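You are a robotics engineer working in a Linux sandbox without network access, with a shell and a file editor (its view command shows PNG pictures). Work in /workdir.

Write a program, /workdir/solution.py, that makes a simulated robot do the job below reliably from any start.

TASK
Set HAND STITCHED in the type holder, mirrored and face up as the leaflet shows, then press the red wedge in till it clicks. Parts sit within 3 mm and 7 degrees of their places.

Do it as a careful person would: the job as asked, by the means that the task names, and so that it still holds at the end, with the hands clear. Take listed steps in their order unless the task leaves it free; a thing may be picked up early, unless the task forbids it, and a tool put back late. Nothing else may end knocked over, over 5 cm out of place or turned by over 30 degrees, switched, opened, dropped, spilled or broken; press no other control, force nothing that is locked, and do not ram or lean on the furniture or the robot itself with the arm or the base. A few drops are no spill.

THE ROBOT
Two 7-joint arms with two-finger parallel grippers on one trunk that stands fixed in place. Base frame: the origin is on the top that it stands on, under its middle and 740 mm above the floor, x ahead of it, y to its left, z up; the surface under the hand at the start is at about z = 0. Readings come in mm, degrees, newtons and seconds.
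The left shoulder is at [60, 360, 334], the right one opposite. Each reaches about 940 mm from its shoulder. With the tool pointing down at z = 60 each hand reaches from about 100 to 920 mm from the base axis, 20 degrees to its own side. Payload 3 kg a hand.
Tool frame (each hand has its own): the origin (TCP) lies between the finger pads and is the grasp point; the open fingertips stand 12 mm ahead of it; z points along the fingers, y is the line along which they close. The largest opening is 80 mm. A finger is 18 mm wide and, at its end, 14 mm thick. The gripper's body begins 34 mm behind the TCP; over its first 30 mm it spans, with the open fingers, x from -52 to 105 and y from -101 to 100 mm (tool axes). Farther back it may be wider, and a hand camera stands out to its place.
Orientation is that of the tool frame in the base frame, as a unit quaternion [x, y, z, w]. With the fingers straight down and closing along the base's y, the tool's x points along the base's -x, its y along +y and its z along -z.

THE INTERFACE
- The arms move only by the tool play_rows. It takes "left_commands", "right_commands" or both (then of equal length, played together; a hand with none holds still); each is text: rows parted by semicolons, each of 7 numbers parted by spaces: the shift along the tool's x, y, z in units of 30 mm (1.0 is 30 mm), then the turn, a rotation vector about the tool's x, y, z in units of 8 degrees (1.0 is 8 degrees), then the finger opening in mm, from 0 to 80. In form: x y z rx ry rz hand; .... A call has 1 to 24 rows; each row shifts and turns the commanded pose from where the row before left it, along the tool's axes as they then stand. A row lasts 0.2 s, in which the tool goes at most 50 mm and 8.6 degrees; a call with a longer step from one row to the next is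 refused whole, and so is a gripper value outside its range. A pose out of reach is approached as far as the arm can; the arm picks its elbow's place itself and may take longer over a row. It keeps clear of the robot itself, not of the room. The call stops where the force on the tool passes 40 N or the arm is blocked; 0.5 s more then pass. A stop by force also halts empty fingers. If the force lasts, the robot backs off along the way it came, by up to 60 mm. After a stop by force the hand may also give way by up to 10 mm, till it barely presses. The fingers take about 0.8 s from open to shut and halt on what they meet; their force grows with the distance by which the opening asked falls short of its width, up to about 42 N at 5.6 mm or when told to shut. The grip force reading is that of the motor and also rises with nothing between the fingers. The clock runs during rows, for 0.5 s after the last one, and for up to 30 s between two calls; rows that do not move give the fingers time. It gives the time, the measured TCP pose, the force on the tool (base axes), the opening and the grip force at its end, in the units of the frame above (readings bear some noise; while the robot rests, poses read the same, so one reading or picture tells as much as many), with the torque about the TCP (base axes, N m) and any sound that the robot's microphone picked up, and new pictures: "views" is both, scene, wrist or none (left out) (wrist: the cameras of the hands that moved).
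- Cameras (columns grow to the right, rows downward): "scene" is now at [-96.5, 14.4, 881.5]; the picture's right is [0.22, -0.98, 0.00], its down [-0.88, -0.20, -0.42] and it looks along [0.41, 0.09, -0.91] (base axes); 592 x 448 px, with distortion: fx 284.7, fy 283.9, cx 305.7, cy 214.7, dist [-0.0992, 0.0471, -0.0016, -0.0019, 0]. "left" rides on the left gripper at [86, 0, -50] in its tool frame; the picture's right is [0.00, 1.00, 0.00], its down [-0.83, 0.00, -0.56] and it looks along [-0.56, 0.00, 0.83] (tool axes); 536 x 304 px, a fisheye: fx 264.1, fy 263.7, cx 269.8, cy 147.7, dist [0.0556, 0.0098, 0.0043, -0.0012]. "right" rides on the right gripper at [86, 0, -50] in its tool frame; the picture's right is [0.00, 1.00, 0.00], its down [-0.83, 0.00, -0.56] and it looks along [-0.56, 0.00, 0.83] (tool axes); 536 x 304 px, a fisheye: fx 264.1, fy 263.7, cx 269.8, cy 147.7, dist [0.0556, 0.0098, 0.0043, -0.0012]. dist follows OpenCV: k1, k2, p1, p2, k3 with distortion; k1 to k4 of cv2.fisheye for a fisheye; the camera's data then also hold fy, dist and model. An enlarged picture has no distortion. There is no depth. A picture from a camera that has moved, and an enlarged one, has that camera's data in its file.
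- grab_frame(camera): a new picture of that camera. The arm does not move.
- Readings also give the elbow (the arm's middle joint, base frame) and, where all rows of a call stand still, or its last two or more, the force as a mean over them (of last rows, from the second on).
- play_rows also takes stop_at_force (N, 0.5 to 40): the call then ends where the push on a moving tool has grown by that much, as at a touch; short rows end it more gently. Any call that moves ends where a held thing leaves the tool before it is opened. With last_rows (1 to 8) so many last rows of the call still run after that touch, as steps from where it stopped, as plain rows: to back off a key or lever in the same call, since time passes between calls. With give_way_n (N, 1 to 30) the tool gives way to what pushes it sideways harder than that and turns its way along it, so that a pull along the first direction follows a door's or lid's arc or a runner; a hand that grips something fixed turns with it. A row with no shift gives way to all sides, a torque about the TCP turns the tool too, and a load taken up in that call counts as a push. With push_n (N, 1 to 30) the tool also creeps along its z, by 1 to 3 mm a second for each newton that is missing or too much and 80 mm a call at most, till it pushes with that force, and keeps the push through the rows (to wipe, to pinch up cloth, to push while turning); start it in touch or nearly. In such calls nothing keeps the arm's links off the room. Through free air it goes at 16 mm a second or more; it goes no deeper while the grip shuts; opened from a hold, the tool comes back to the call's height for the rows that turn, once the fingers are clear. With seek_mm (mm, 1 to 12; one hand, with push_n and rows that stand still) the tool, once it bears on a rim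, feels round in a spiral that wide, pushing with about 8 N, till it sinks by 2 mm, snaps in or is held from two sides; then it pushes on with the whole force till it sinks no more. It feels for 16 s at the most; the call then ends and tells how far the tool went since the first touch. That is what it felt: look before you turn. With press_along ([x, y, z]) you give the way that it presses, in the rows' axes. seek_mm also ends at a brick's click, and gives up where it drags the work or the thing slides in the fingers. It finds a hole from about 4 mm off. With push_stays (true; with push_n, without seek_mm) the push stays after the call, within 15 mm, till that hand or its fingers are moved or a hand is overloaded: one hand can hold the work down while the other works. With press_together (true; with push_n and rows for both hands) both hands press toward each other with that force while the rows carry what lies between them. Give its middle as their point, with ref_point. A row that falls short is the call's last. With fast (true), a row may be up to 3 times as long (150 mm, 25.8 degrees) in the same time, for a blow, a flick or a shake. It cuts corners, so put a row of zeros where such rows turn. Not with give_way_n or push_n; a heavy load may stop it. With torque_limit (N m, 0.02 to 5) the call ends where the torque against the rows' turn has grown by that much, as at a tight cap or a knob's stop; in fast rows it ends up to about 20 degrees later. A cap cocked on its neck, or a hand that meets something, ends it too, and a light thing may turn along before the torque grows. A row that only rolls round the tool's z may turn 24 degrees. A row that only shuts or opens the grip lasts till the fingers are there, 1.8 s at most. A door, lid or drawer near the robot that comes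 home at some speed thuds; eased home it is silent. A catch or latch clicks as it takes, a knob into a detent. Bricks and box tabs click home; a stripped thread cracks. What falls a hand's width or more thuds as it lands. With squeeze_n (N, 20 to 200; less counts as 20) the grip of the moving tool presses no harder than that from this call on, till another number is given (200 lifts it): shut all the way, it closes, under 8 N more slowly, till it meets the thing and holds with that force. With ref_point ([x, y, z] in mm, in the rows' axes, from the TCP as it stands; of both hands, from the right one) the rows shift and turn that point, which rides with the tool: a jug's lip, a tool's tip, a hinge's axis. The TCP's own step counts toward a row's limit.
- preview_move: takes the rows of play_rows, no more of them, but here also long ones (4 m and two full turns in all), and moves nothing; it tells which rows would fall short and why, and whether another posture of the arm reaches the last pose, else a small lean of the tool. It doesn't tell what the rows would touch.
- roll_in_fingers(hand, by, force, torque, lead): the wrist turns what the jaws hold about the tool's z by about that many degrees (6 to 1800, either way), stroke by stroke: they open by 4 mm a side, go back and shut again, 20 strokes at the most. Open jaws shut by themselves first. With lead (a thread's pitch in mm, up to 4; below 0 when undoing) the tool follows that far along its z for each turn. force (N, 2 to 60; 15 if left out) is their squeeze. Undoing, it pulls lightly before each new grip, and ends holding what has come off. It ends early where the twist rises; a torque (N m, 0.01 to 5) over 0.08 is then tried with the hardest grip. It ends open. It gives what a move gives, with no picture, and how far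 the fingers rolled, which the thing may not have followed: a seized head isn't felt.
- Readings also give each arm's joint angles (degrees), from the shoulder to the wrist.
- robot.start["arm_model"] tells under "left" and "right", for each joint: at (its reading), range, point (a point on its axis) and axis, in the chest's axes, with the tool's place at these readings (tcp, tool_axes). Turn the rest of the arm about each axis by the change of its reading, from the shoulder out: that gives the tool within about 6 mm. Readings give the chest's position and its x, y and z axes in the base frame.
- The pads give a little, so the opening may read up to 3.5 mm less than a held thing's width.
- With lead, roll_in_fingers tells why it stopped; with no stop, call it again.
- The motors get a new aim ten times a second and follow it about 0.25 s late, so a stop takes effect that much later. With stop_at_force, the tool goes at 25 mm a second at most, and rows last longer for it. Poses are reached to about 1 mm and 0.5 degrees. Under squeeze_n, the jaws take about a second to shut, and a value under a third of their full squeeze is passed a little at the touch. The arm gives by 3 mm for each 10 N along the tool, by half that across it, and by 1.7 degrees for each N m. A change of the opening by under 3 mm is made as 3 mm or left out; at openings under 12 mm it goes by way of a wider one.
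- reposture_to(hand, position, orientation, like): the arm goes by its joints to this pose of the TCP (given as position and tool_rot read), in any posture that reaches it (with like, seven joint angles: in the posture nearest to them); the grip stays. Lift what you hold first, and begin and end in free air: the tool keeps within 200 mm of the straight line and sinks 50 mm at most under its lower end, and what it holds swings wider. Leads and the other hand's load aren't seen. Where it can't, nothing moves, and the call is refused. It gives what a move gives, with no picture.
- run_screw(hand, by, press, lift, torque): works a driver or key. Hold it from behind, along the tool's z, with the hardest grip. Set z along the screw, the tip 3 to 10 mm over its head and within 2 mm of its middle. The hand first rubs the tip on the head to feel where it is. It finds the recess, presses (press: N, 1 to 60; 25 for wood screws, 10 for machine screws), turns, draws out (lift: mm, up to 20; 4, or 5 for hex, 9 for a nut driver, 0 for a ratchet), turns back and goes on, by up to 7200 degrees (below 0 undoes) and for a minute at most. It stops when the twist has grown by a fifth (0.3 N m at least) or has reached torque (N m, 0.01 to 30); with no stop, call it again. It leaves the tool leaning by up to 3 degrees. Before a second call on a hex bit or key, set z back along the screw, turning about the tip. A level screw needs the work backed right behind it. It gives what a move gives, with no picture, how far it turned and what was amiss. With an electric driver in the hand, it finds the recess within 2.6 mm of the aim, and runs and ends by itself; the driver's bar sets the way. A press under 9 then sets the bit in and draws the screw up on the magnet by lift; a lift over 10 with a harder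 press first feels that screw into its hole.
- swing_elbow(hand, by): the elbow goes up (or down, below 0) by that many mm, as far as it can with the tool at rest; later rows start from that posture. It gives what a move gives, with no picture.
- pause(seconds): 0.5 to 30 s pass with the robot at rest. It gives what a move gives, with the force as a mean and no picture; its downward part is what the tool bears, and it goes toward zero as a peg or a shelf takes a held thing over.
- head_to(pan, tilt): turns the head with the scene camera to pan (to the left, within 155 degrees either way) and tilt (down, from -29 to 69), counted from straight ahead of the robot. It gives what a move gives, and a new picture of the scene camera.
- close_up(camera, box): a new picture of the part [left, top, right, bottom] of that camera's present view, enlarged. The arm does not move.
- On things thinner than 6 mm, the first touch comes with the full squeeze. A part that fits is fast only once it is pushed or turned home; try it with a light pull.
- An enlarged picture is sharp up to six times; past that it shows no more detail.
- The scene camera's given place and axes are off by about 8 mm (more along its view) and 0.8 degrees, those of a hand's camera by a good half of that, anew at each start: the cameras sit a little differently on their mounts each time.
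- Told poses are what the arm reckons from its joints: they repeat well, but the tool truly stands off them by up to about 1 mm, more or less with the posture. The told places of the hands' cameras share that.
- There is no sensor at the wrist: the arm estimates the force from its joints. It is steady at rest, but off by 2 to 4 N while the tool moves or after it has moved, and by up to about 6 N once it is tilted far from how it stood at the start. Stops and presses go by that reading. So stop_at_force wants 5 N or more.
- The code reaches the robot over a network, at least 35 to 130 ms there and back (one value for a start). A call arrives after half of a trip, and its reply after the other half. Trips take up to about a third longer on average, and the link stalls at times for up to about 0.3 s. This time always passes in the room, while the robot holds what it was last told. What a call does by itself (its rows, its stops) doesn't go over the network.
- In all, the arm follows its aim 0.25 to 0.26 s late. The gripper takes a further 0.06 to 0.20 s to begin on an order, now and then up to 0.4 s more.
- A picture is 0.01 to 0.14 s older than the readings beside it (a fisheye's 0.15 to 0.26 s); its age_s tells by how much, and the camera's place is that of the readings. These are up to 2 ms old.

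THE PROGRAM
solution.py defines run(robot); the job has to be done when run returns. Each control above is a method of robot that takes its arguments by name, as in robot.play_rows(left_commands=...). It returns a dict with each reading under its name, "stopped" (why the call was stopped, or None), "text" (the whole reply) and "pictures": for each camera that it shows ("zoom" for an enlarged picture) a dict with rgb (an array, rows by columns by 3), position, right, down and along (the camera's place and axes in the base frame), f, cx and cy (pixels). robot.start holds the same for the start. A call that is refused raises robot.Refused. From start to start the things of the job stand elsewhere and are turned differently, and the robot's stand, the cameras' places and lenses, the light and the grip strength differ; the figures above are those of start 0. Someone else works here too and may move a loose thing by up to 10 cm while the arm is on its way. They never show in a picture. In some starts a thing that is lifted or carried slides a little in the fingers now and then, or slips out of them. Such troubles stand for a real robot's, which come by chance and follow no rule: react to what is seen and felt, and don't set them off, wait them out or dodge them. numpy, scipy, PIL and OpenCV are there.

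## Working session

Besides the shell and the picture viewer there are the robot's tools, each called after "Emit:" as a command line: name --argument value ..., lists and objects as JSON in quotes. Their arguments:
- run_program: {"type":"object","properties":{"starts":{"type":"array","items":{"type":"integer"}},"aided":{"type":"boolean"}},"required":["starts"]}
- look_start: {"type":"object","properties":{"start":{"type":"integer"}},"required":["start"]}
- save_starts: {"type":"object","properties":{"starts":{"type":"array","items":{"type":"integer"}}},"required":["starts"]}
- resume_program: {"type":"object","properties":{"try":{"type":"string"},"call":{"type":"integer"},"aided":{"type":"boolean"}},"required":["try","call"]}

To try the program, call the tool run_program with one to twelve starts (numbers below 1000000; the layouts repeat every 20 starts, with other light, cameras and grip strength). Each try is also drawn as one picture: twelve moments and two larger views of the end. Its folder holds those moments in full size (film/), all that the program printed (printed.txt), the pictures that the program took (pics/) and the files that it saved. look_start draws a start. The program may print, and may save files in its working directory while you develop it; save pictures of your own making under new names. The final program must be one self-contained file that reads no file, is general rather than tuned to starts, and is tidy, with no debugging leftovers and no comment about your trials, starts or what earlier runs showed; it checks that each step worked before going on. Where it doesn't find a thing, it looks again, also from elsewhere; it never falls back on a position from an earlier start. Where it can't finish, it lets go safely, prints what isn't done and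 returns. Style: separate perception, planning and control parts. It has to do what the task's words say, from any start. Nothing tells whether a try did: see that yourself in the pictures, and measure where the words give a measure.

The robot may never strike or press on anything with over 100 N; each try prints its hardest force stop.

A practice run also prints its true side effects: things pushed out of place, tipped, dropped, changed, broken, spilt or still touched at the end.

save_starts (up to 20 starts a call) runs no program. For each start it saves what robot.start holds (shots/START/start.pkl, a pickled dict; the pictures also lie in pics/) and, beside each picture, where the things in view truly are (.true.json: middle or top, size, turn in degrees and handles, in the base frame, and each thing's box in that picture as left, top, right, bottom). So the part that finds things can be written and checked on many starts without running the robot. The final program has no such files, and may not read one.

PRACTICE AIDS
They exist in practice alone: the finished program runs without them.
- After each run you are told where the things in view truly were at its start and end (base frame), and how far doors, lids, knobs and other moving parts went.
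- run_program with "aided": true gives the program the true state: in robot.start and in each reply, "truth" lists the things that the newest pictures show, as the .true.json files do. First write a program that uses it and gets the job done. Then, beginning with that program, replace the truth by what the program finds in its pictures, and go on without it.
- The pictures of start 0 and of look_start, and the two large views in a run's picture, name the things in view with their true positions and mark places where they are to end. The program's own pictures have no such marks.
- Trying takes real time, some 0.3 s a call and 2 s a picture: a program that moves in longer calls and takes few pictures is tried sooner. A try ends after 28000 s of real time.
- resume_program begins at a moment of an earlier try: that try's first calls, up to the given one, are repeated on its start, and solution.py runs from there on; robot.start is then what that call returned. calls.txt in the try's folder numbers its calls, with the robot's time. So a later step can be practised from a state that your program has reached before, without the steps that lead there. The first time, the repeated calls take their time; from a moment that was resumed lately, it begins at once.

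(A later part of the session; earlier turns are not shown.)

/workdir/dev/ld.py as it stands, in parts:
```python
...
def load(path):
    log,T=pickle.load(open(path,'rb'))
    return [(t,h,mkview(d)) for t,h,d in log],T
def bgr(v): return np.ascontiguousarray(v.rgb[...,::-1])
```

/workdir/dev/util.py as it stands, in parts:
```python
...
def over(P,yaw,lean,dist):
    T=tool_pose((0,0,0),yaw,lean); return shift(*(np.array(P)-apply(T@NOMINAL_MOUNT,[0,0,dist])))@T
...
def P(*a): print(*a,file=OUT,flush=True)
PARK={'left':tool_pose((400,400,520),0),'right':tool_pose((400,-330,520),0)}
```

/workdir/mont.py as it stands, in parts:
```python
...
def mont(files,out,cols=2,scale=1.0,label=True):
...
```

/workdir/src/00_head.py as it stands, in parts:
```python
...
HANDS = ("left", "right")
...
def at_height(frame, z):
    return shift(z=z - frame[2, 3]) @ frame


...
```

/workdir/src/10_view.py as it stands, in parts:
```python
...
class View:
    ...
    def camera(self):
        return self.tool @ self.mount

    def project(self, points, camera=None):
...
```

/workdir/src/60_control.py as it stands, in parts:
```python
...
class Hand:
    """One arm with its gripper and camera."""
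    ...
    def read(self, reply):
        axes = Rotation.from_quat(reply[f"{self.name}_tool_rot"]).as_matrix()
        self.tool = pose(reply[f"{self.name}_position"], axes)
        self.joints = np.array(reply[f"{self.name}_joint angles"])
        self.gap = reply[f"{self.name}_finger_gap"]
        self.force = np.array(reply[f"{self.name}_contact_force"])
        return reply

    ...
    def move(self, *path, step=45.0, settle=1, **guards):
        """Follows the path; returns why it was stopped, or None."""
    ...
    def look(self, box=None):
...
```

```bash
cd /workdir && cat src/40_arm.py src/60_control.py dev/ld.py dev/util.py mont.py
```

```text
class ArmModel:
    """Forward and inverse kinematics of one arm, for many poses at a time."""

    REST = np.array([0.0, 15.0, 0.0, 110.0, 0.0, 60.0, -45.0])
    STIFFNESS = np.array([0.1, 0.3, 1.5, 0.3, 0.6, 0.3, 0.1]) / 90.0**2
    SEEDS = ((0, 20, 0, 120, 0), (-50, -20, 70, 160, 50), (50, -20, -70, 160, -50))

    def __init__(self, start, hand):
        model = start["arm_model"][hand]
        chest = pose(start["chest position"], np.array(start["chest axes"]).T)
        self.at = np.array(model["at"])
        self.limits = np.array(model["range"])
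        self.points = apply(chest, model["point"])
        self.axes = unit(np.array(model["axis"]) @ chest[:3, :3].T)
        tool_axes = Rotation.from_matrix(np.array(model["tool_axes"]).T).as_matrix()
        self.tool = chest @ pose(model["tcp"], tool_axes)
        self.shoulder = self.points[0]
        self.sense = np.sign(self.axes[0, 2])

    def forward(self, joints):
        """The tool poses, and each joint's point and axis."""
        frames = np.tile(np.eye(4), (len(joints), 1, 1))
        points, axes = [], []
        for point, axis, angles in zip(self.points, self.axes, (joints - self.at).T):
            points.append(frames[:, :3, :3] @ point + frames[:, :3, 3])
            axes.append(frames[:, :3, :3] @ axis)
            link = np.tile(np.eye(4), (len(joints), 1, 1))
            link[:, :3, :3] = Rotation.from_rotvec(np.outer(angles, axis), degrees=True).as_matrix()
            link[:, :3, 3] = point - link[:, :3, :3] @ point
            frames = frames @ link
        return frames @ self.tool, np.stack(points, 1), np.stack(axes, 1)

    def strain(self, joints):
        """How awkward each posture is, and the gradient of that."""
        low = 6.0 * np.exp((self.limits[:, 0] - joints) / 7.0)
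        high = 6.0 * np.exp((joints - self.limits[:, 1]) / 7.0)
        stretch = np.zeros_like(joints)
        stretch[:, 3] = np.exp((42.0 - joints[:, 3]) / 7.0)
        bend = joints - self.REST
        value = (low + high + stretch + self.STIFFNESS * bend**2).sum(1)
        return value, (high - low - stretch) / 7.0 + 2.0 * self.STIFFNESS * bend

    def refine(self, joints, targets, rounds=45):
        for index in range(rounds):
            tools, points, axes = self.forward(joints)
            spin = Rotation.from_matrix(targets[:, :3, :3] @ tools[:, :3, :3].transpose(0, 2, 1))
            error = np.hstack([(targets - tools)[:, :3, 3] / 300.0, spin.as_rotvec()])
            swing = np.cross(axes, tools[:, None, :3, 3] - points) / 300.0
            jacobian = np.concatenate([swing, axes], 2).transpose(0, 2, 1)
            gram = jacobian @ jacobian.transpose(0, 2, 1) + 1e-3 * np.eye(6)
            ease = -np.clip(2.5 * self.strain(joints)[1], -0.1, 0.1) * (index < rounds - 10)
            rest = error - (jacobian @ ease[..., None])[..., 0]
            step = ease + (jacobian.transpose(0, 2, 1) @ np.linalg.solve(gram, rest[..., None]))[..., 0]
            step /= np.maximum(1.0, np.abs(step).max(1, keepdims=True) / 0.3)
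            joints = np.clip(joints + np.degrees(step), *self.limits.T)
        return joints, np.linalg.norm(error, axis=1) < 0.004

    def solve(self, targets):
        """The easiest posture for each pose and its strain, which is infinite out of reach."""
        targets = np.array(targets)
        away = targets[:, :2, 3] - self.shoulder[:2]
        bearing = np.degrees(np.arctan2(away[:, 1], away[:, 0]))
        yaws = np.array([heading(target) for target in targets])
        roll = wrap(self.sense * (bearing - yaws), self.limits[6].mean())
        seeds = []
        for seed in self.SEEDS:
            joints = np.tile([*seed, 40.0, 0.0], (len(targets), 1))
            joints[:, 0] += self.sense * bearing
            joints[:, 6] = roll
            seeds.append(joints)
        joints, reached = self.refine(np.vstack(seeds), np.tile(targets, (len(seeds), 1, 1)))
        strain = np.where(reached, self.strain(joints)[0], np.inf).reshape(len(seeds), -1)
        best, index = strain.argmin(0), np.arange(len(targets))
        return joints.reshape(len(seeds), -1, 7)[best, index], strain[best, index]


# ======================================================================================
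# Control
# ======================================================================================


class Unreachable(Exception):
    """The arm cannot follow a path."""


class Slipped(Exception):
    """The piece has left the fingers."""


class Hand:
    """One arm with its gripper and camera."""

    def __init__(self, robot, name):
        self.robot, self.name = robot, name
        self.model = ArmModel(robot.start, name)
        self.mount = NOMINAL_MOUNT
        self.read(robot.start)
        self.aim, self.opening = self.tool, 80.0

    def read(self, reply):
        axes = Rotation.from_quat(reply[f"{self.name}_tool_rot"]).as_matrix()
        self.tool = pose(reply[f"{self.name}_position"], axes)
        self.joints = np.array(reply[f"{self.name}_joint angles"])
        self.gap = reply[f"{self.name}_finger_gap"]
        self.force = np.array(reply[f"{self.name}_contact_force"])
        return reply

    def rows(self, path, step):
        """Rows that lead from the present aim straight through each pose of the path."""
        rows, here, roll = [], self.aim, self.joints[6]
        for goal in path:
            bearings = [np.arctan2(*(end[:2, 3] - self.model.shoulder[:2])[::-1]) for end in (here, goal)]
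            swept = np.degrees(bearings[1] - bearings[0])
            yaw = wrap(heading(goal) - heading(here))
            if abs(yaw) > 20.0:
                yaw = wrap(yaw, swept - self.model.sense * (self.model.limits[6].mean() - roll))
            roll += self.model.sense * (swept - yaw)
            tilt = difference(turn(z=yaw) @ here, goal)[3:]
            travel = goal[:3, 3] - here[:3, 3]
            count = int(np.ceil(max(np.linalg.norm(travel) / step, np.hypot(yaw, np.linalg.norm(tilt)) / 8.0, 1.0)))
            start = here
            for part in np.arange(1, count + 1) / count:
                axes = (turn(z=yaw * part) @ start @ turn(*tilt * part))[:3, :3]
                there = pose(start[:3, 3] + travel * part, axes)
                rows.append((difference(here, there) / [30, 30, 30, 8, 8, 8], there))
                here = there
        return rows

    def commands(self, rows):
        text = ";".join(" ".join(f"{number:.5f}" for number in (*row, self.opening)) for row, _ in rows)
        return {f"{self.name}_commands": text}

    def move(self, *path, step=45.0, settle=1, **guards):
        """Follows the path; returns why it was stopped, or None."""
        rows = self.rows(path, step)
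        rows += [(np.zeros(6), rows[-1][1] if rows else self.aim)] * settle
        for first in range(0, len(rows), 24):
            part = rows[first:first + 24]
            reply = self.read(self.robot.play_rows(**self.commands(part), **guards))
            self.aim = part[-1][1]
            if reply["stopped"]:
                self.aim = self.tool
                return reply["stopped"]
        if not guards:
            self.aim = nudged(self.aim, 0.3 * difference(self.aim, self.tool))
        return None

    def look(self, box=None):
        if box is None:
            picture = self.robot.grab_frame(camera=self.name)["pictures"][self.name]
        else:
            picture = self.robot.close_up(camera=self.name, box=[int(edge) for edge in box])["pictures"]["zoom"]
        axes = np.array([picture["right"], picture["down"], picture["along"]]).T @ CAMERA_AXES.T
        tool = pose(self.tool[:3, 3], Rotation.from_matrix(axes).as_matrix())
        view = View(picture, tool, self.gap, self.mount)
        view.told = np.array(picture["position"])
        return view


import glob,pickle,sys,time
for f in sorted(glob.glob('/workdir/src/*.py')):
    exec(compile(open(f).read(),f,'exec'))
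sys.path.insert(0,'/workdir')
from mont import mont
np.set_printoptions(precision=2,suppress=True,linewidth=200)
def mkview(d):
    v=View.__new__(View); v.__dict__.update(d); return v
def load(path):
    log,T=pickle.load(open(path,'rb'))
    return [(t,h,mkview(d)) for t,h,d in log],T
def bgr(v): return np.ascontiguousarray(v.rgb[...,::-1])
import pickle
np.set_printoptions(precision=1,suppress=True,linewidth=200)
def over(P,yaw,lean,dist):
    T=tool_pose((0,0,0),yaw,lean); return shift(*(np.array(P)-apply(T@NOMINAL_MOUNT,[0,0,dist])))@T
def cb(n,cx=270,cy=148): return [cx-n//2,cy-n//2,cx+n//2,cy+n//2]
OUT=open('out.txt','w')
def P(*a): print(*a,file=OUT,flush=True)
PARK={'left':tool_pose((400,400,520),0),'right':tool_pose((400,-330,520),0)}
import sys, cv2, numpy as np
def mont(files,out,cols=2,scale=1.0,label=True):
    ims=[cv2.imread(f) if isinstance(f,str) else f for f in files]
    h=max(i.shape[0] for i in ims); w=max(i.shape[1] for i in ims)
    cells=[]
    for f,i in zip(files,ims):
        c=np.zeros((h,w,3),np.uint8); c[:i.shape[0],:i.shape[1]]=i
        if scale!=1: c=cv2.resize(c,None,fx=scale,fy=scale,interpolation=cv2.INTER_AREA if scale<1 else cv2.INTER_CUBIC)
        if label and isinstance(f,str): cv2.putText(c,f.split('/')[-1][:-4],(3,14),0,0.45,(0,255,255),1)
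        cells.append(c)
    while len(cells)%cols: cells.append(cells[0]*0)
    cv2.imwrite(out,np.vstack([np.hstack(cells[i:i+cols]) for i in range(0,len(cells),cols)]))
if __name__=='__main__':
    mont(sys.argv[4:],sys.argv[1],int(sys.argv[2]),float(sys.argv[3]))
```

```bash
cd /workdir && ls start0/pics shots/1 shots/1/pics runs/008_start1 && cat dev/e5.py dev/e6.py dev/t_cal.py && cat shots/1/pics/*scene*.true.json | head -c 2500
```

```text
runs/008_start1:
calls.txt
film
film.png
log.pkl
pics
printed.txt
solution.py

shots/1:
pics
start.pkl

shots/1/pics:
000_left.json
000_left.png
000_left.true.json
000_right.json
000_right.png
000_right.true.json
000_scene.json
000_scene.png
000_scene.true.json

start0/pics:
000_left.json
000_left.png
000_right.json
000_right.png
000_scene.json
000_scene.png
import pickle
np.set_printoptions(precision=1,suppress=True,linewidth=200)
def over(P,yaw,lean,dist):
    T=tool_pose((0,0,0),yaw,lean); return shift(*(np.array(P)-apply(T@NOMINAL_MOUNT,[0,0,dist])))@T
def cb(n,cx=270,cy=148): return [cx-n//2,cy-n//2,cx+n//2,cy+n//2]
def run(robot):
    H={h:Hand(robot,h) for h in HANDS}; log=[]; T={}
    orig=robot.play_rows
    def rec(tag,h,box=None):
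        v=H[h].look(box); log.append((tag,h,dict(v.__dict__))); return v
    park={'left':tool_pose((400,400,520),0),'right':tool_pose((400,-330,520),0)}
    for h in HANDS:
        H[h].move(at_height(H[h].tool,400),park[h])
    for h,s in (('left',1),('right',-1)):
        a=H[h]
        a.move(over((300,55+s*240,0),0,28,400),settle=2); rec('wide',h); rec('tray',h,cb(200))
        r=robot.grab_frame(camera=h)
        for t in r['truth']: T[(t['name'],tuple(t['centre']))]=t
        hold=[t for t in T.values() if t['name']=='type holder'][0]['centre']
        for yaw,lean,dist in ((-40,30,300),(-130,10,290),(-75,0,300),(20,0,300)):
            print(h,a.move(over((hold[0],hold[1],20),s*yaw,lean,dist),settle=2),a.joints,difference(a.aim,a.tool)); rec('holder',h,cb(260))
        rec('fingers',h,[105,0,435,304])
        a.move(tool_pose((350,s*200,400),0),park[h])
    pickle.dump((log,list(T.values())),open('log.pkl','wb'))
def run(robot):
    H={h:Hand(robot,h) for h in HANDS}; log=[]
    def rec(tag,h,box=None):
        v=H[h].look(box); log.append((tag,h,dict(v.__dict__))); return v
    for h in HANDS: H[h].move(at_height(H[h].tool,400),PARK[h])
    a=H['left']; a.opening=28
    a.move(tool_pose((300,0,250),-88),over((245,-205,20),-88,0,130),settle=2); rec('w','left',cb(100))
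    a.move(tool_pose((245,-205,70),-88),settle=2); a.move(tool_pose((245,-205,28),-88),step=15,settle=2)
    a.opening=0; a.move(settle=6); P('gap',a.gap)
    a.move(tool_pose((245,-205,80),-88),step=20); rec('w','left',[205,174,335,304])
    F=shift(320.5,-7.8,0)@turn(z=-0.77); S=lambda x,z: F@tool_pose((x,0,z),0)
    a.move(S(98.5,80),step=30); a.move(S(98.5,53),step=10,settle=2); rec('w','left',[170,104,370,304])
    for z in (49,46,44,42,41,40,39,38,37,36,35,34):
        r=robot.play_rows(**a.commands(a.rows([S(98.5,z)],2.5)+[(np.zeros(6),None)]*3)); a.read(r); a.aim=S(98.5,z)
        P(z,apply(inverse(F),a.tool[:3,3]),a.force,a.gap,r['stopped'],[l for l in r['text'].split('\n') if not l.startswith(('left','right','chest','head','t:'))])
    rec('w','left',[205,174,335,304])
    a.move(S(98.5,39)); a.opening=28; a.move(settle=4); a.move(S(98.5,80),settle=2);  rec('w','left',[170,104,370,304])
    a.opening=0; a.move(S(98.5,60),settle=4)
    for z in (57,55,53,51,49,47,46):
        r=robot.play_rows(**a.commands(a.rows([S(98.5,z)],2.5)+[(np.zeros(6),None)]*3)); a.read(r); a.aim=S(98.5,z)
        P(z,apply(inverse(F),a.tool[:3,3]),a.force,a.gap,r['stopped'],[l for l in r['text'].split('\n') if not l.startswith(('left','right','chest','head','t:'))])
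    a.move(S(98.5,90),settle=2);  rec('w','left',[170,104,370,304]); P([t for t in robot.grab_frame(camera='left')['truth'] if 'wedge' in t['name']])
    pickle.dump((log,[]),open('log.pkl','wb'))
exec(open('dev/ld.py').read())
def run(s,h,told,free):
    L,T=load(f'runs/008_start{s}/log.pkl')
    t=[t for t in T if t['name']=='type holder'][0]
    H0=shift(*t['centre'][:2],0)@turn(z=t['yaw'])
    V=[v for tg,hh,v in L if tg=='holder' and hh==h]
    if told:
        for v in V: v.tool=shift(*(v.told-v.camera[:3,3]))@v.tool
    segs=loop(rectangle(113.4,14.3,25))+loop(rectangle(108.5,9.5,25))
    p1,d1=along_segments([s_ for i,s_ in enumerate(segs) if i%2==0],4,2); p2,d2=along_segments([s_ for i,s_ in enumerate(segs) if i%2],1.5,1.5)
    p=np.vstack([p1,p2]);d=np.vstack([d1,d2])
    S=[]
    for v in V:
        # coarse: shift search per view
        best=None
        m=in_sight(v,apply(H0,p)); 
        for dx in np.arange(-12,13,3.):
            for dy in np.arange(-12,13,3.):
                F=H0@shift(dx,dy,0); px,n,sc,w=nearest_edges(v,apply(F,p[m]),d[m]@F[:3,:3].T,1.0)
                q=w*np.exp(-np.sum((px-v.project(apply(F,p[m])))**2,1)/6)
                if best is None or q.mean()>best[0]: best=(q.mean(),F)
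        F=best[1]
        x,q=fit_edges([(v,p[m],d[m])],lambda x:[(nudged(F,[x[0],x[1],x[2],0,0,x[3]]),v.camera)],[5,5,5,2],(3,2,1.5,1))
        S.append((v,p[m],d[m],nudged(F,[x[0],x[1],x[2],0,0,x[3]])))
    def arr(x): return [(H0@shift(x[6],x[7],0)@turn(z=x[8]),v.tool@nudged(NOMINAL_MOUNT,x[:6])) for v in V]
    def r0(x): return np.r_[np.concatenate([(v.project(apply(M,pp),C)-v.project(apply(F,pp))).ravel() for (v,pp,dd,F),(M,C) in zip(S,arr(x))])*.1,x[:6]/[5,5,5,.5,.5,.5]]
    x0=least_squares(r0,np.zeros(9)).x
    x,q=fit_edges([s_[:3] for s_ in S],lambda x:arr(x+x0),[5,5,5,.5,.5,.5,5,5,2],(2,1.5,1,1)); x+=x0
    out=[]
    for (v,pp,dd,F),(M,C) in zip(S,arr(x)):
        y,_=fit_edges([(v,pp,dd)],lambda y:[(nudged(M,[y[0],y[1],y[2],0,0,y[3]]),C)],[5,5,5,2],(1,1)); out.append(y)
    # dims
    dims=[[] for _ in range(4)]
    for (v,pp,dd,F),(M,C) in zip(S,arr(x)):
        v.mount=nudged(NOMINAL_MOUNT,x[:6]); px,n,sc,w=nearest_edges(v,apply(M,pp),dd@M[:3,:3].T,1); X=np.abs(apply(inverse(M),v.on_level(px,25)))
        for k,(ax,val) in enumerate(((0,113.4),(0,108.5),(1,14.3),(1,9.5))): dims[k]+=list(X[(np.abs(np.abs(pp[:,ax])-val)<1e-3)&(w>.5),ax])
    print(s,h,'told' if told else 'tool',x,'q',np.array([a.mean() for a in q]),'rms',np.sqrt((np.array(out)**2).mean(0)),np.array([np.median(k) for k in dims]))
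for s in (1,12,17,18):
    for h in HANDS:
        for told in (0,1): run(s,h,told,0)
{"time_s": 0.0, "things": [{"name": "type holder", "centre": [309.0, 96.0, 13.0], "size": [255.0, 56.0, 25.0], "yaw": 161.0, "tilt": 0, "foot_top_z": [0.0, 25.0], "box": [134, 202, 172, 210]}, {"name": "letter e type", "centre": [344.0, -154.0, 17.0], "size": [14.0, 16.0, 23.0], "yaw": -90.0, "tilt": 0, "foot_top_z": [5.0, 28.0]}, {"name": "letter c type", "centre": [334.0, -123.0, 17.0], "size": [14.0, 16.0, 23.0], "yaw": 29.0, "tilt": 0, "foot_top_z": [5.0, 28.0]}, {"name": "letter i type", "centre": [333.0, -55.0, 17.0], "size": [9.0, 16.0, 23.0], "yaw": 130.0, "tilt": 0, "foot_top_z": [5.0, 28.0]}, {"name": "spacer block", "centre": [283.0, 434.0, 15.0], "size": [11.0, 16.0, 20.0], "yaw": -85.0, "tilt": 0, "foot_top_z": [5.0, 25.0]}, {"name": "letter d type", "centre": [333.0, 334.0, 17.0], "size": [14.0, 16.0, 23.0], "yaw": -87.0, "tilt": 0, "foot_top_z": [5.0, 28.0]}, {"name": "letter a type", "centre": [283.0, 334.0, 17.0], "size": [14.0, 16.0, 23.0], "yaw": -85.0, "tilt": 0, "foot_top_z": [5.0, 28.0]}, {"name": "letter h type", "centre": [333.0, 434.0, 17.0], "size": [14.0, 16.0, 23.0], "yaw": -85.0, "tilt": 0, "foot_top_z": [5.0, 28.0]}, {"name": "spacer block", "centre": [333.0, 384.0, 15.0], "size": [11.0, 16.0, 20.0], "yaw": -2.0, "tilt": 0, "foot_top_z": [5.0, 25.0]}, {"name": "type leaflet", "centre": [581.0, 247.0, 133.0], "size": [420.0, 193.0, 265.0], "yaw": -91.0, "tilt": 0, "foot_top_z": [0.0, 265.0], "box": [57, 171, 129, 246]}, {"name": "letter p type", "centre": [283.0, 384.0, 17.0], "size": [14.0, 16.0, 23.0], "yaw": -95.0, "tilt": 0, "foot_top_z": [5.0, 28.0]}, {"name": "first type case", "centre": [283.0, 384.0, 5.0], "size": [180.0, 180.0, 10.0], "yaw": -90.0,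 "tilt": 0, "foot_top_z": [0.0, 10.0], "box": [128, 221, 166, 240]}, {"name": "blue t-shirt", "centre": [303.0, 686.0, 34.0], "corners": [[271.0, 791.0, 11.0], [190.0, 727.0, 17.0], [308.0, 565.0, 17.0], [397.0, 706.0, 6.0]], "top_z": 103.0, "own_corners": [[191.0, 720.0, 9.0], [298.0, 628.0, 6.0], [312.0, 643.0, 18.0], [264.0, 761.0, 5.0]], "lies_open": 0.19, "neck": [366.0, 657.0, 9.0], "box": [106, 245, 148, 277]}, {"name": "shallow basket", "centre": [295.0, 678.0, 35.0], "size": [290.0, 220.0, 70.0], "yaw": -90.0, "tilt": 0, "foot_top_z": [0.0, 70.0], "box": [94, 236, 159, 289]}]}
```

View /workdir/start0/pics/000_scene.png

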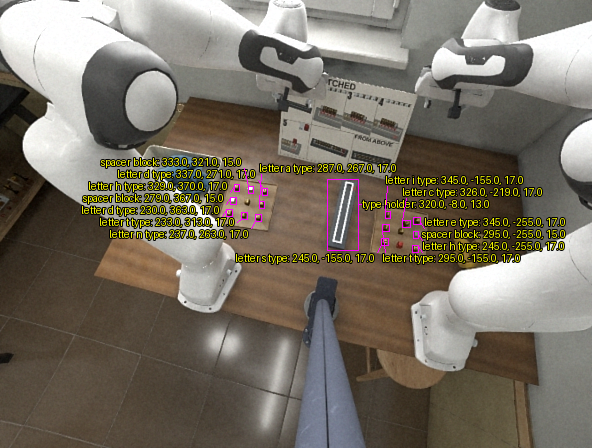

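```bash
cd /workdir && cat > /tmp/a.py <<'E'
exec(open('dev/ld.py').read())
ims=[]
for s in (1,12,17):
    L,T=load(f'runs/008_start{s}/log.pkl')
    ims+= [bgr(v) for t,h,v in L if t=='wide']
mont(ims,'m0.png',2,1.3)
ims=[]
for s in (1,12,18):
    L,T=load(f'runs/008_start{s}/log.pkl')
    ims+= [bgr(v) for t,h,v in L if t=='tray']
mont(ims,'m1.png',3,1)
L,T=load(f'runs/008_start12/log.pkl')
mont([bgr(v) for t,h,v in L if t in('holder','fingers')][:6],'m2.png',3,1)
E
python3 /tmp/a.py
```

```text
(no output)
```

View /workdir/m0.png

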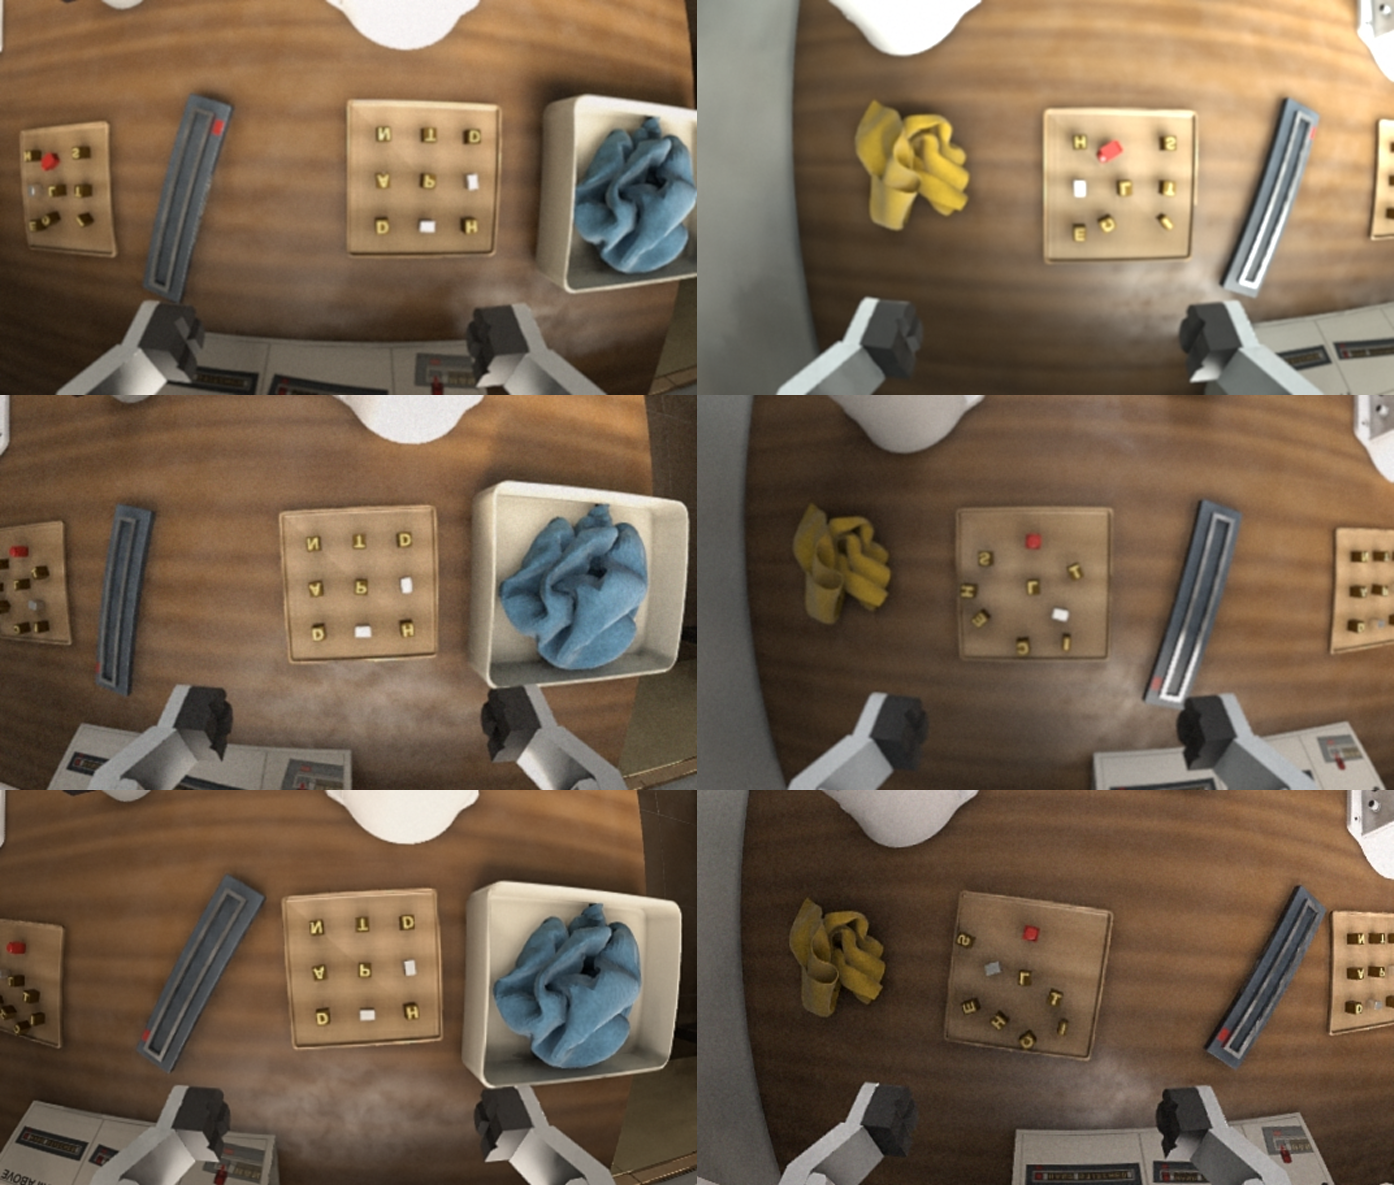

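View /workdir/m1.png

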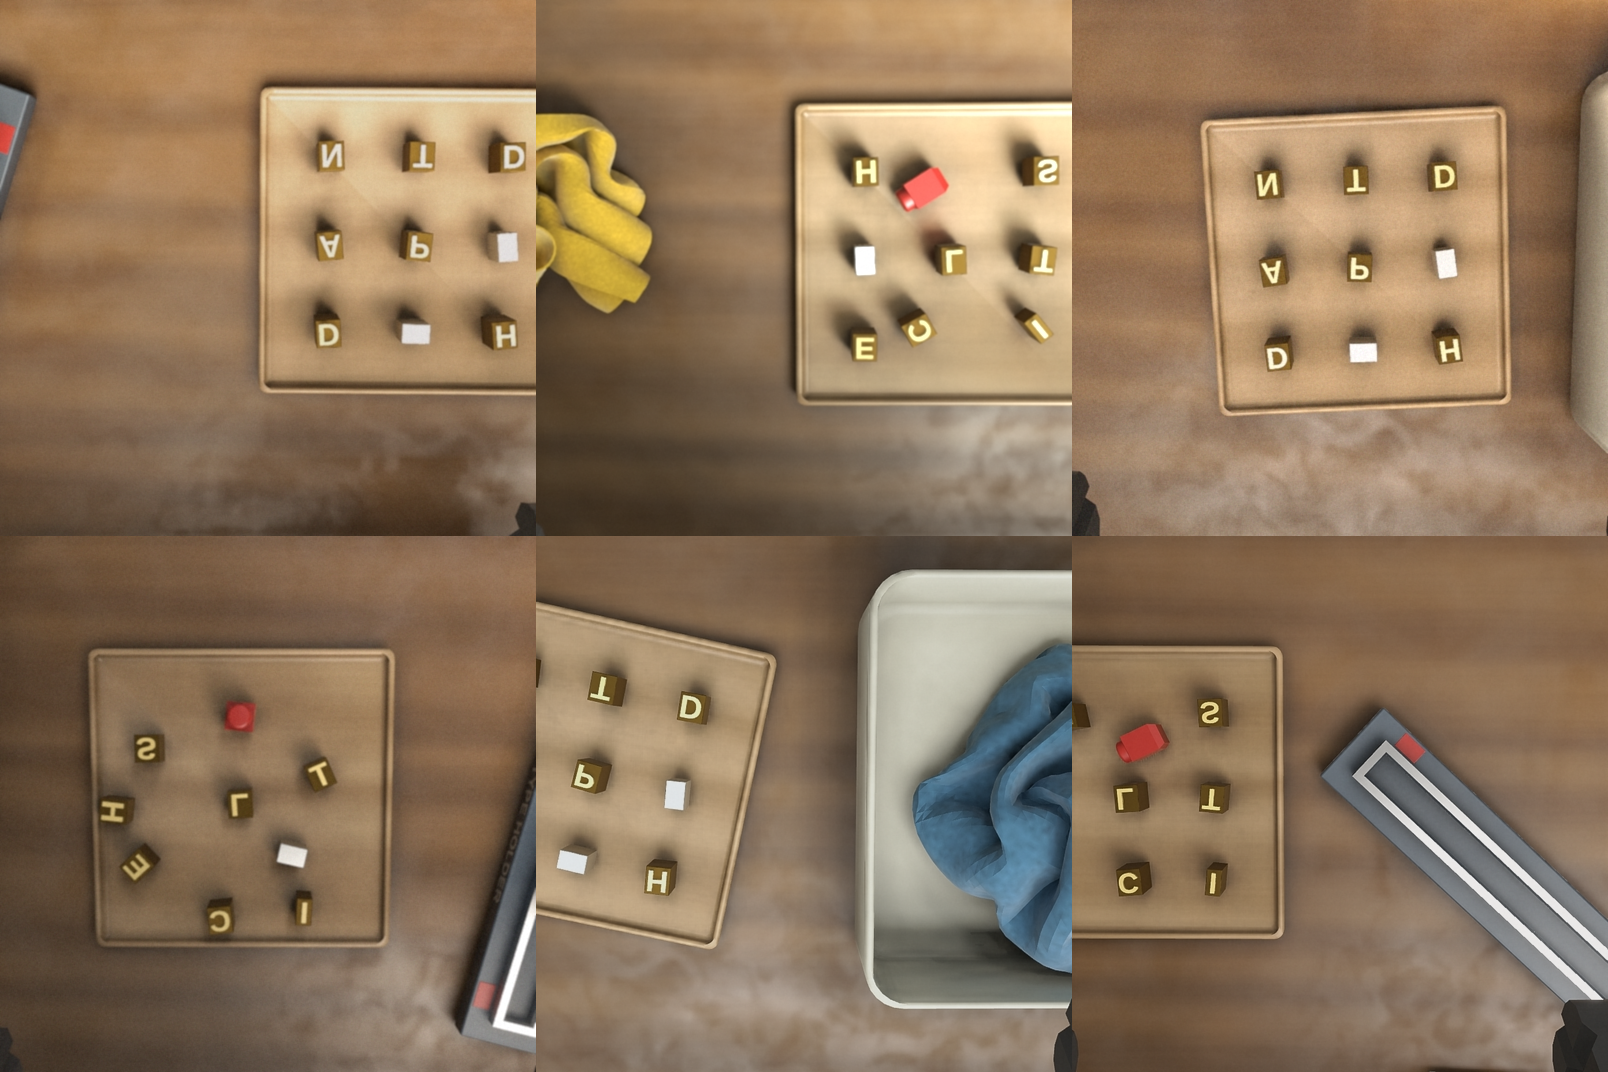

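View /workdir/m2.png

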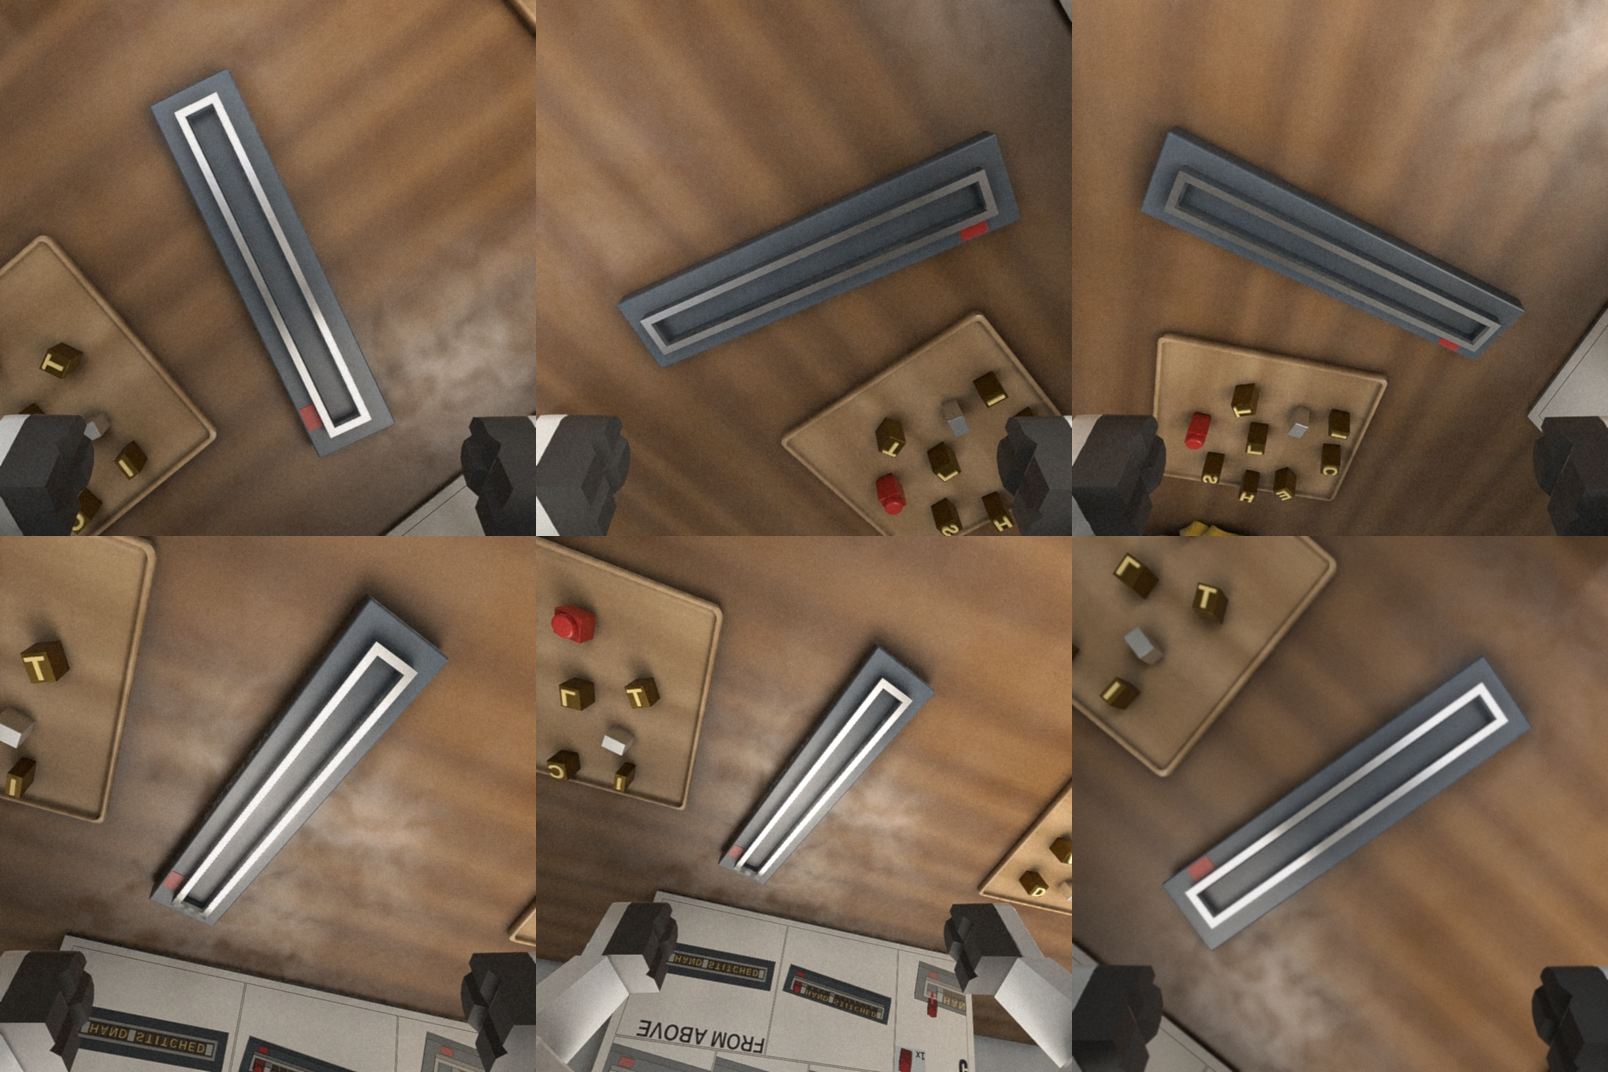

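```bash
cd /workdir && cat > /tmp/a.py <<'E'
exec(open('dev/ld.py').read())
ims=[]
for s in (1,17):
    L,T=load(f'runs/008_start{s}/log.pkl')
    ims+= [bgr(v) for t,h,v in L if t=='fingers'][:1]
L,T=load('runs/010_start0/log.pkl')
ims+=[bgr(v) for t,h,v in L][:4]
mont(ims,'m0.png',3,1)
E
python3 /tmp/a.py; ls runs/006_start0/pics runs/005_start0/pics | head -70
```

```text
runs/005_start0/pics:
000_left.json
000_left.png
000_right.json
000_right.png
000_scene.json
000_scene.png
005_zoom.json
005_zoom.png
007_zoom.json
007_zoom.png
010_zoom.json
010_zoom.png
012_zoom.json
012_zoom.png
015_zoom.json
015_zoom.png
018_zoom.json
018_zoom.png
022_zoom.json
022_zoom.png
025_zoom.json
025_zoom.png
027_zoom.json
027_zoom.png
030_zoom.json
030_zoom.png
032_zoom.json
032_zoom.png
034_zoom.json
034_zoom.png
037_zoom.json
037_zoom.png
039_zoom.json
039_zoom.png

runs/006_start0/pics:
000_left.json
000_left.png
000_right.json
000_right.png
000_scene.json
000_scene.png
003_zoom.json
003_zoom.png
006_zoom.json
006_zoom.png
008_zoom.json
008_zoom.png
010_zoom.json
010_zoom.png
013_zoom.json
013_zoom.png
016_zoom.json
016_zoom.png
025_zoom.json
025_zoom.png
035_zoom.json
035_zoom.png
038_zoom.json
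038_zoom.png
```

View /workdir/m0.png

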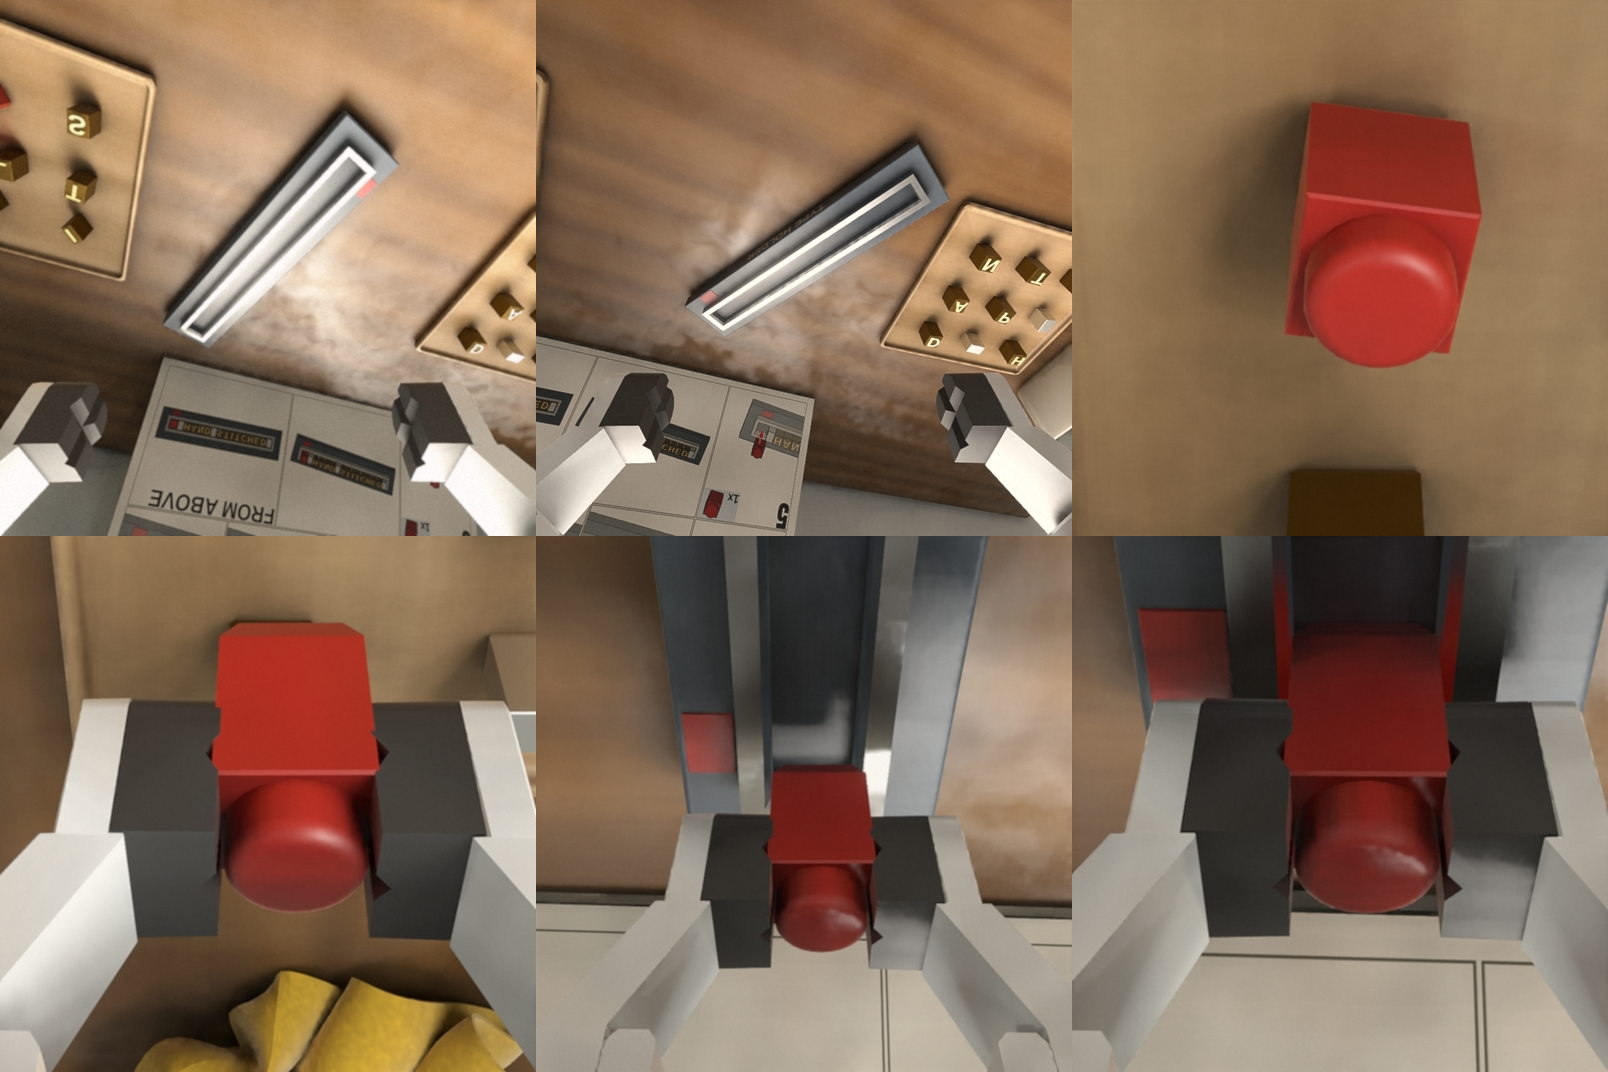

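```bash
cd /workdir && cat > dev/e7.py <<'E'
def run(robot):
    H={h:Hand(robot,h) for h in HANDS}; log=[]; T={}
    def rec(tag,h,box=None):
        v=H[h].look(box); log.append((tag,h,dict(v.__dict__))); return v
    def truth(h):
        for t in robot.grab_frame(camera=h)['truth']: T[(t['name'],tuple(t['centre']))]=t
    def zoom(tag,h,v,p,mm):
        c=v.project(p); n=mm*264/np.linalg.norm(p-v.camera[:3,3]); n=min(n,300)
        c=np.clip(c,n/2,v.size-n/2); return rec(tag,h,[*(c-n/2),*(c+n/2)])
    for h in HANDS: H[h].move(at_height(H[h].tool,400),PARK[h])
    for h,s,nm in (('left',1,'first type case'),('right',-1,'second type case')):
        a=H[h]
        a.move(over((300,55+s*240,0),0,28,400),settle=2); v=rec('wide',h); truth(h)
        g=lambda n:np.array([t for t in T.values() if t['name']==n][0]['centre'],float)
        try:
            zoom('tray',h,v,g(nm),230); zoom('holder',h,v,g('type holder'),300)
        except IndexError: P('missing')
        rec('f80',h,[85,184,205,304]); rec('f80',h,[335,184,455,304])
        a.opening=24; a.move(settle=6); rec('f24',h,[195,154,345,304]); P(a.gap)
        a.opening=80
        a.move(over((330,55+s*20,0),-s*40,20,400),settle=2); v=rec('mid',h); truth(h); zoom('holder',h,v,g('type holder'),300)
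        a.move(PARK[h])
    pickle.dump((log,list(T.values())),open('log.pkl','wb'))
E
cat src/00_head.py src/10_view.py src/40_arm.py src/60_control.py dev/util.py dev/e7.py > solution.py; grep -h -o '"name": "[^"]*"' shots/*/pics/*.true.json | sort | uniq -c
```

```text
      6 "name": "blue t-shirt"
     15 "name": "first type case"
     60 "name": "letter a type"
     60 "name": "letter c type"
    114 "name": "letter d type"
     60 "name": "letter e type"
    102 "name": "letter h type"
     57 "name": "letter i type"
      3 "name": "letter l type"
     54 "name": "letter n type"
     15 "name": "letter p type"
     39 "name": "letter s type"
    108 "name": "letter t type"
      3 "name": "locking wedge"
      3 "name": "second type case"
      3 "name": "shallow basket"
    171 "name": "spacer block"
     60 "name": "type holder"
     21 "name": "type leaflet"
```

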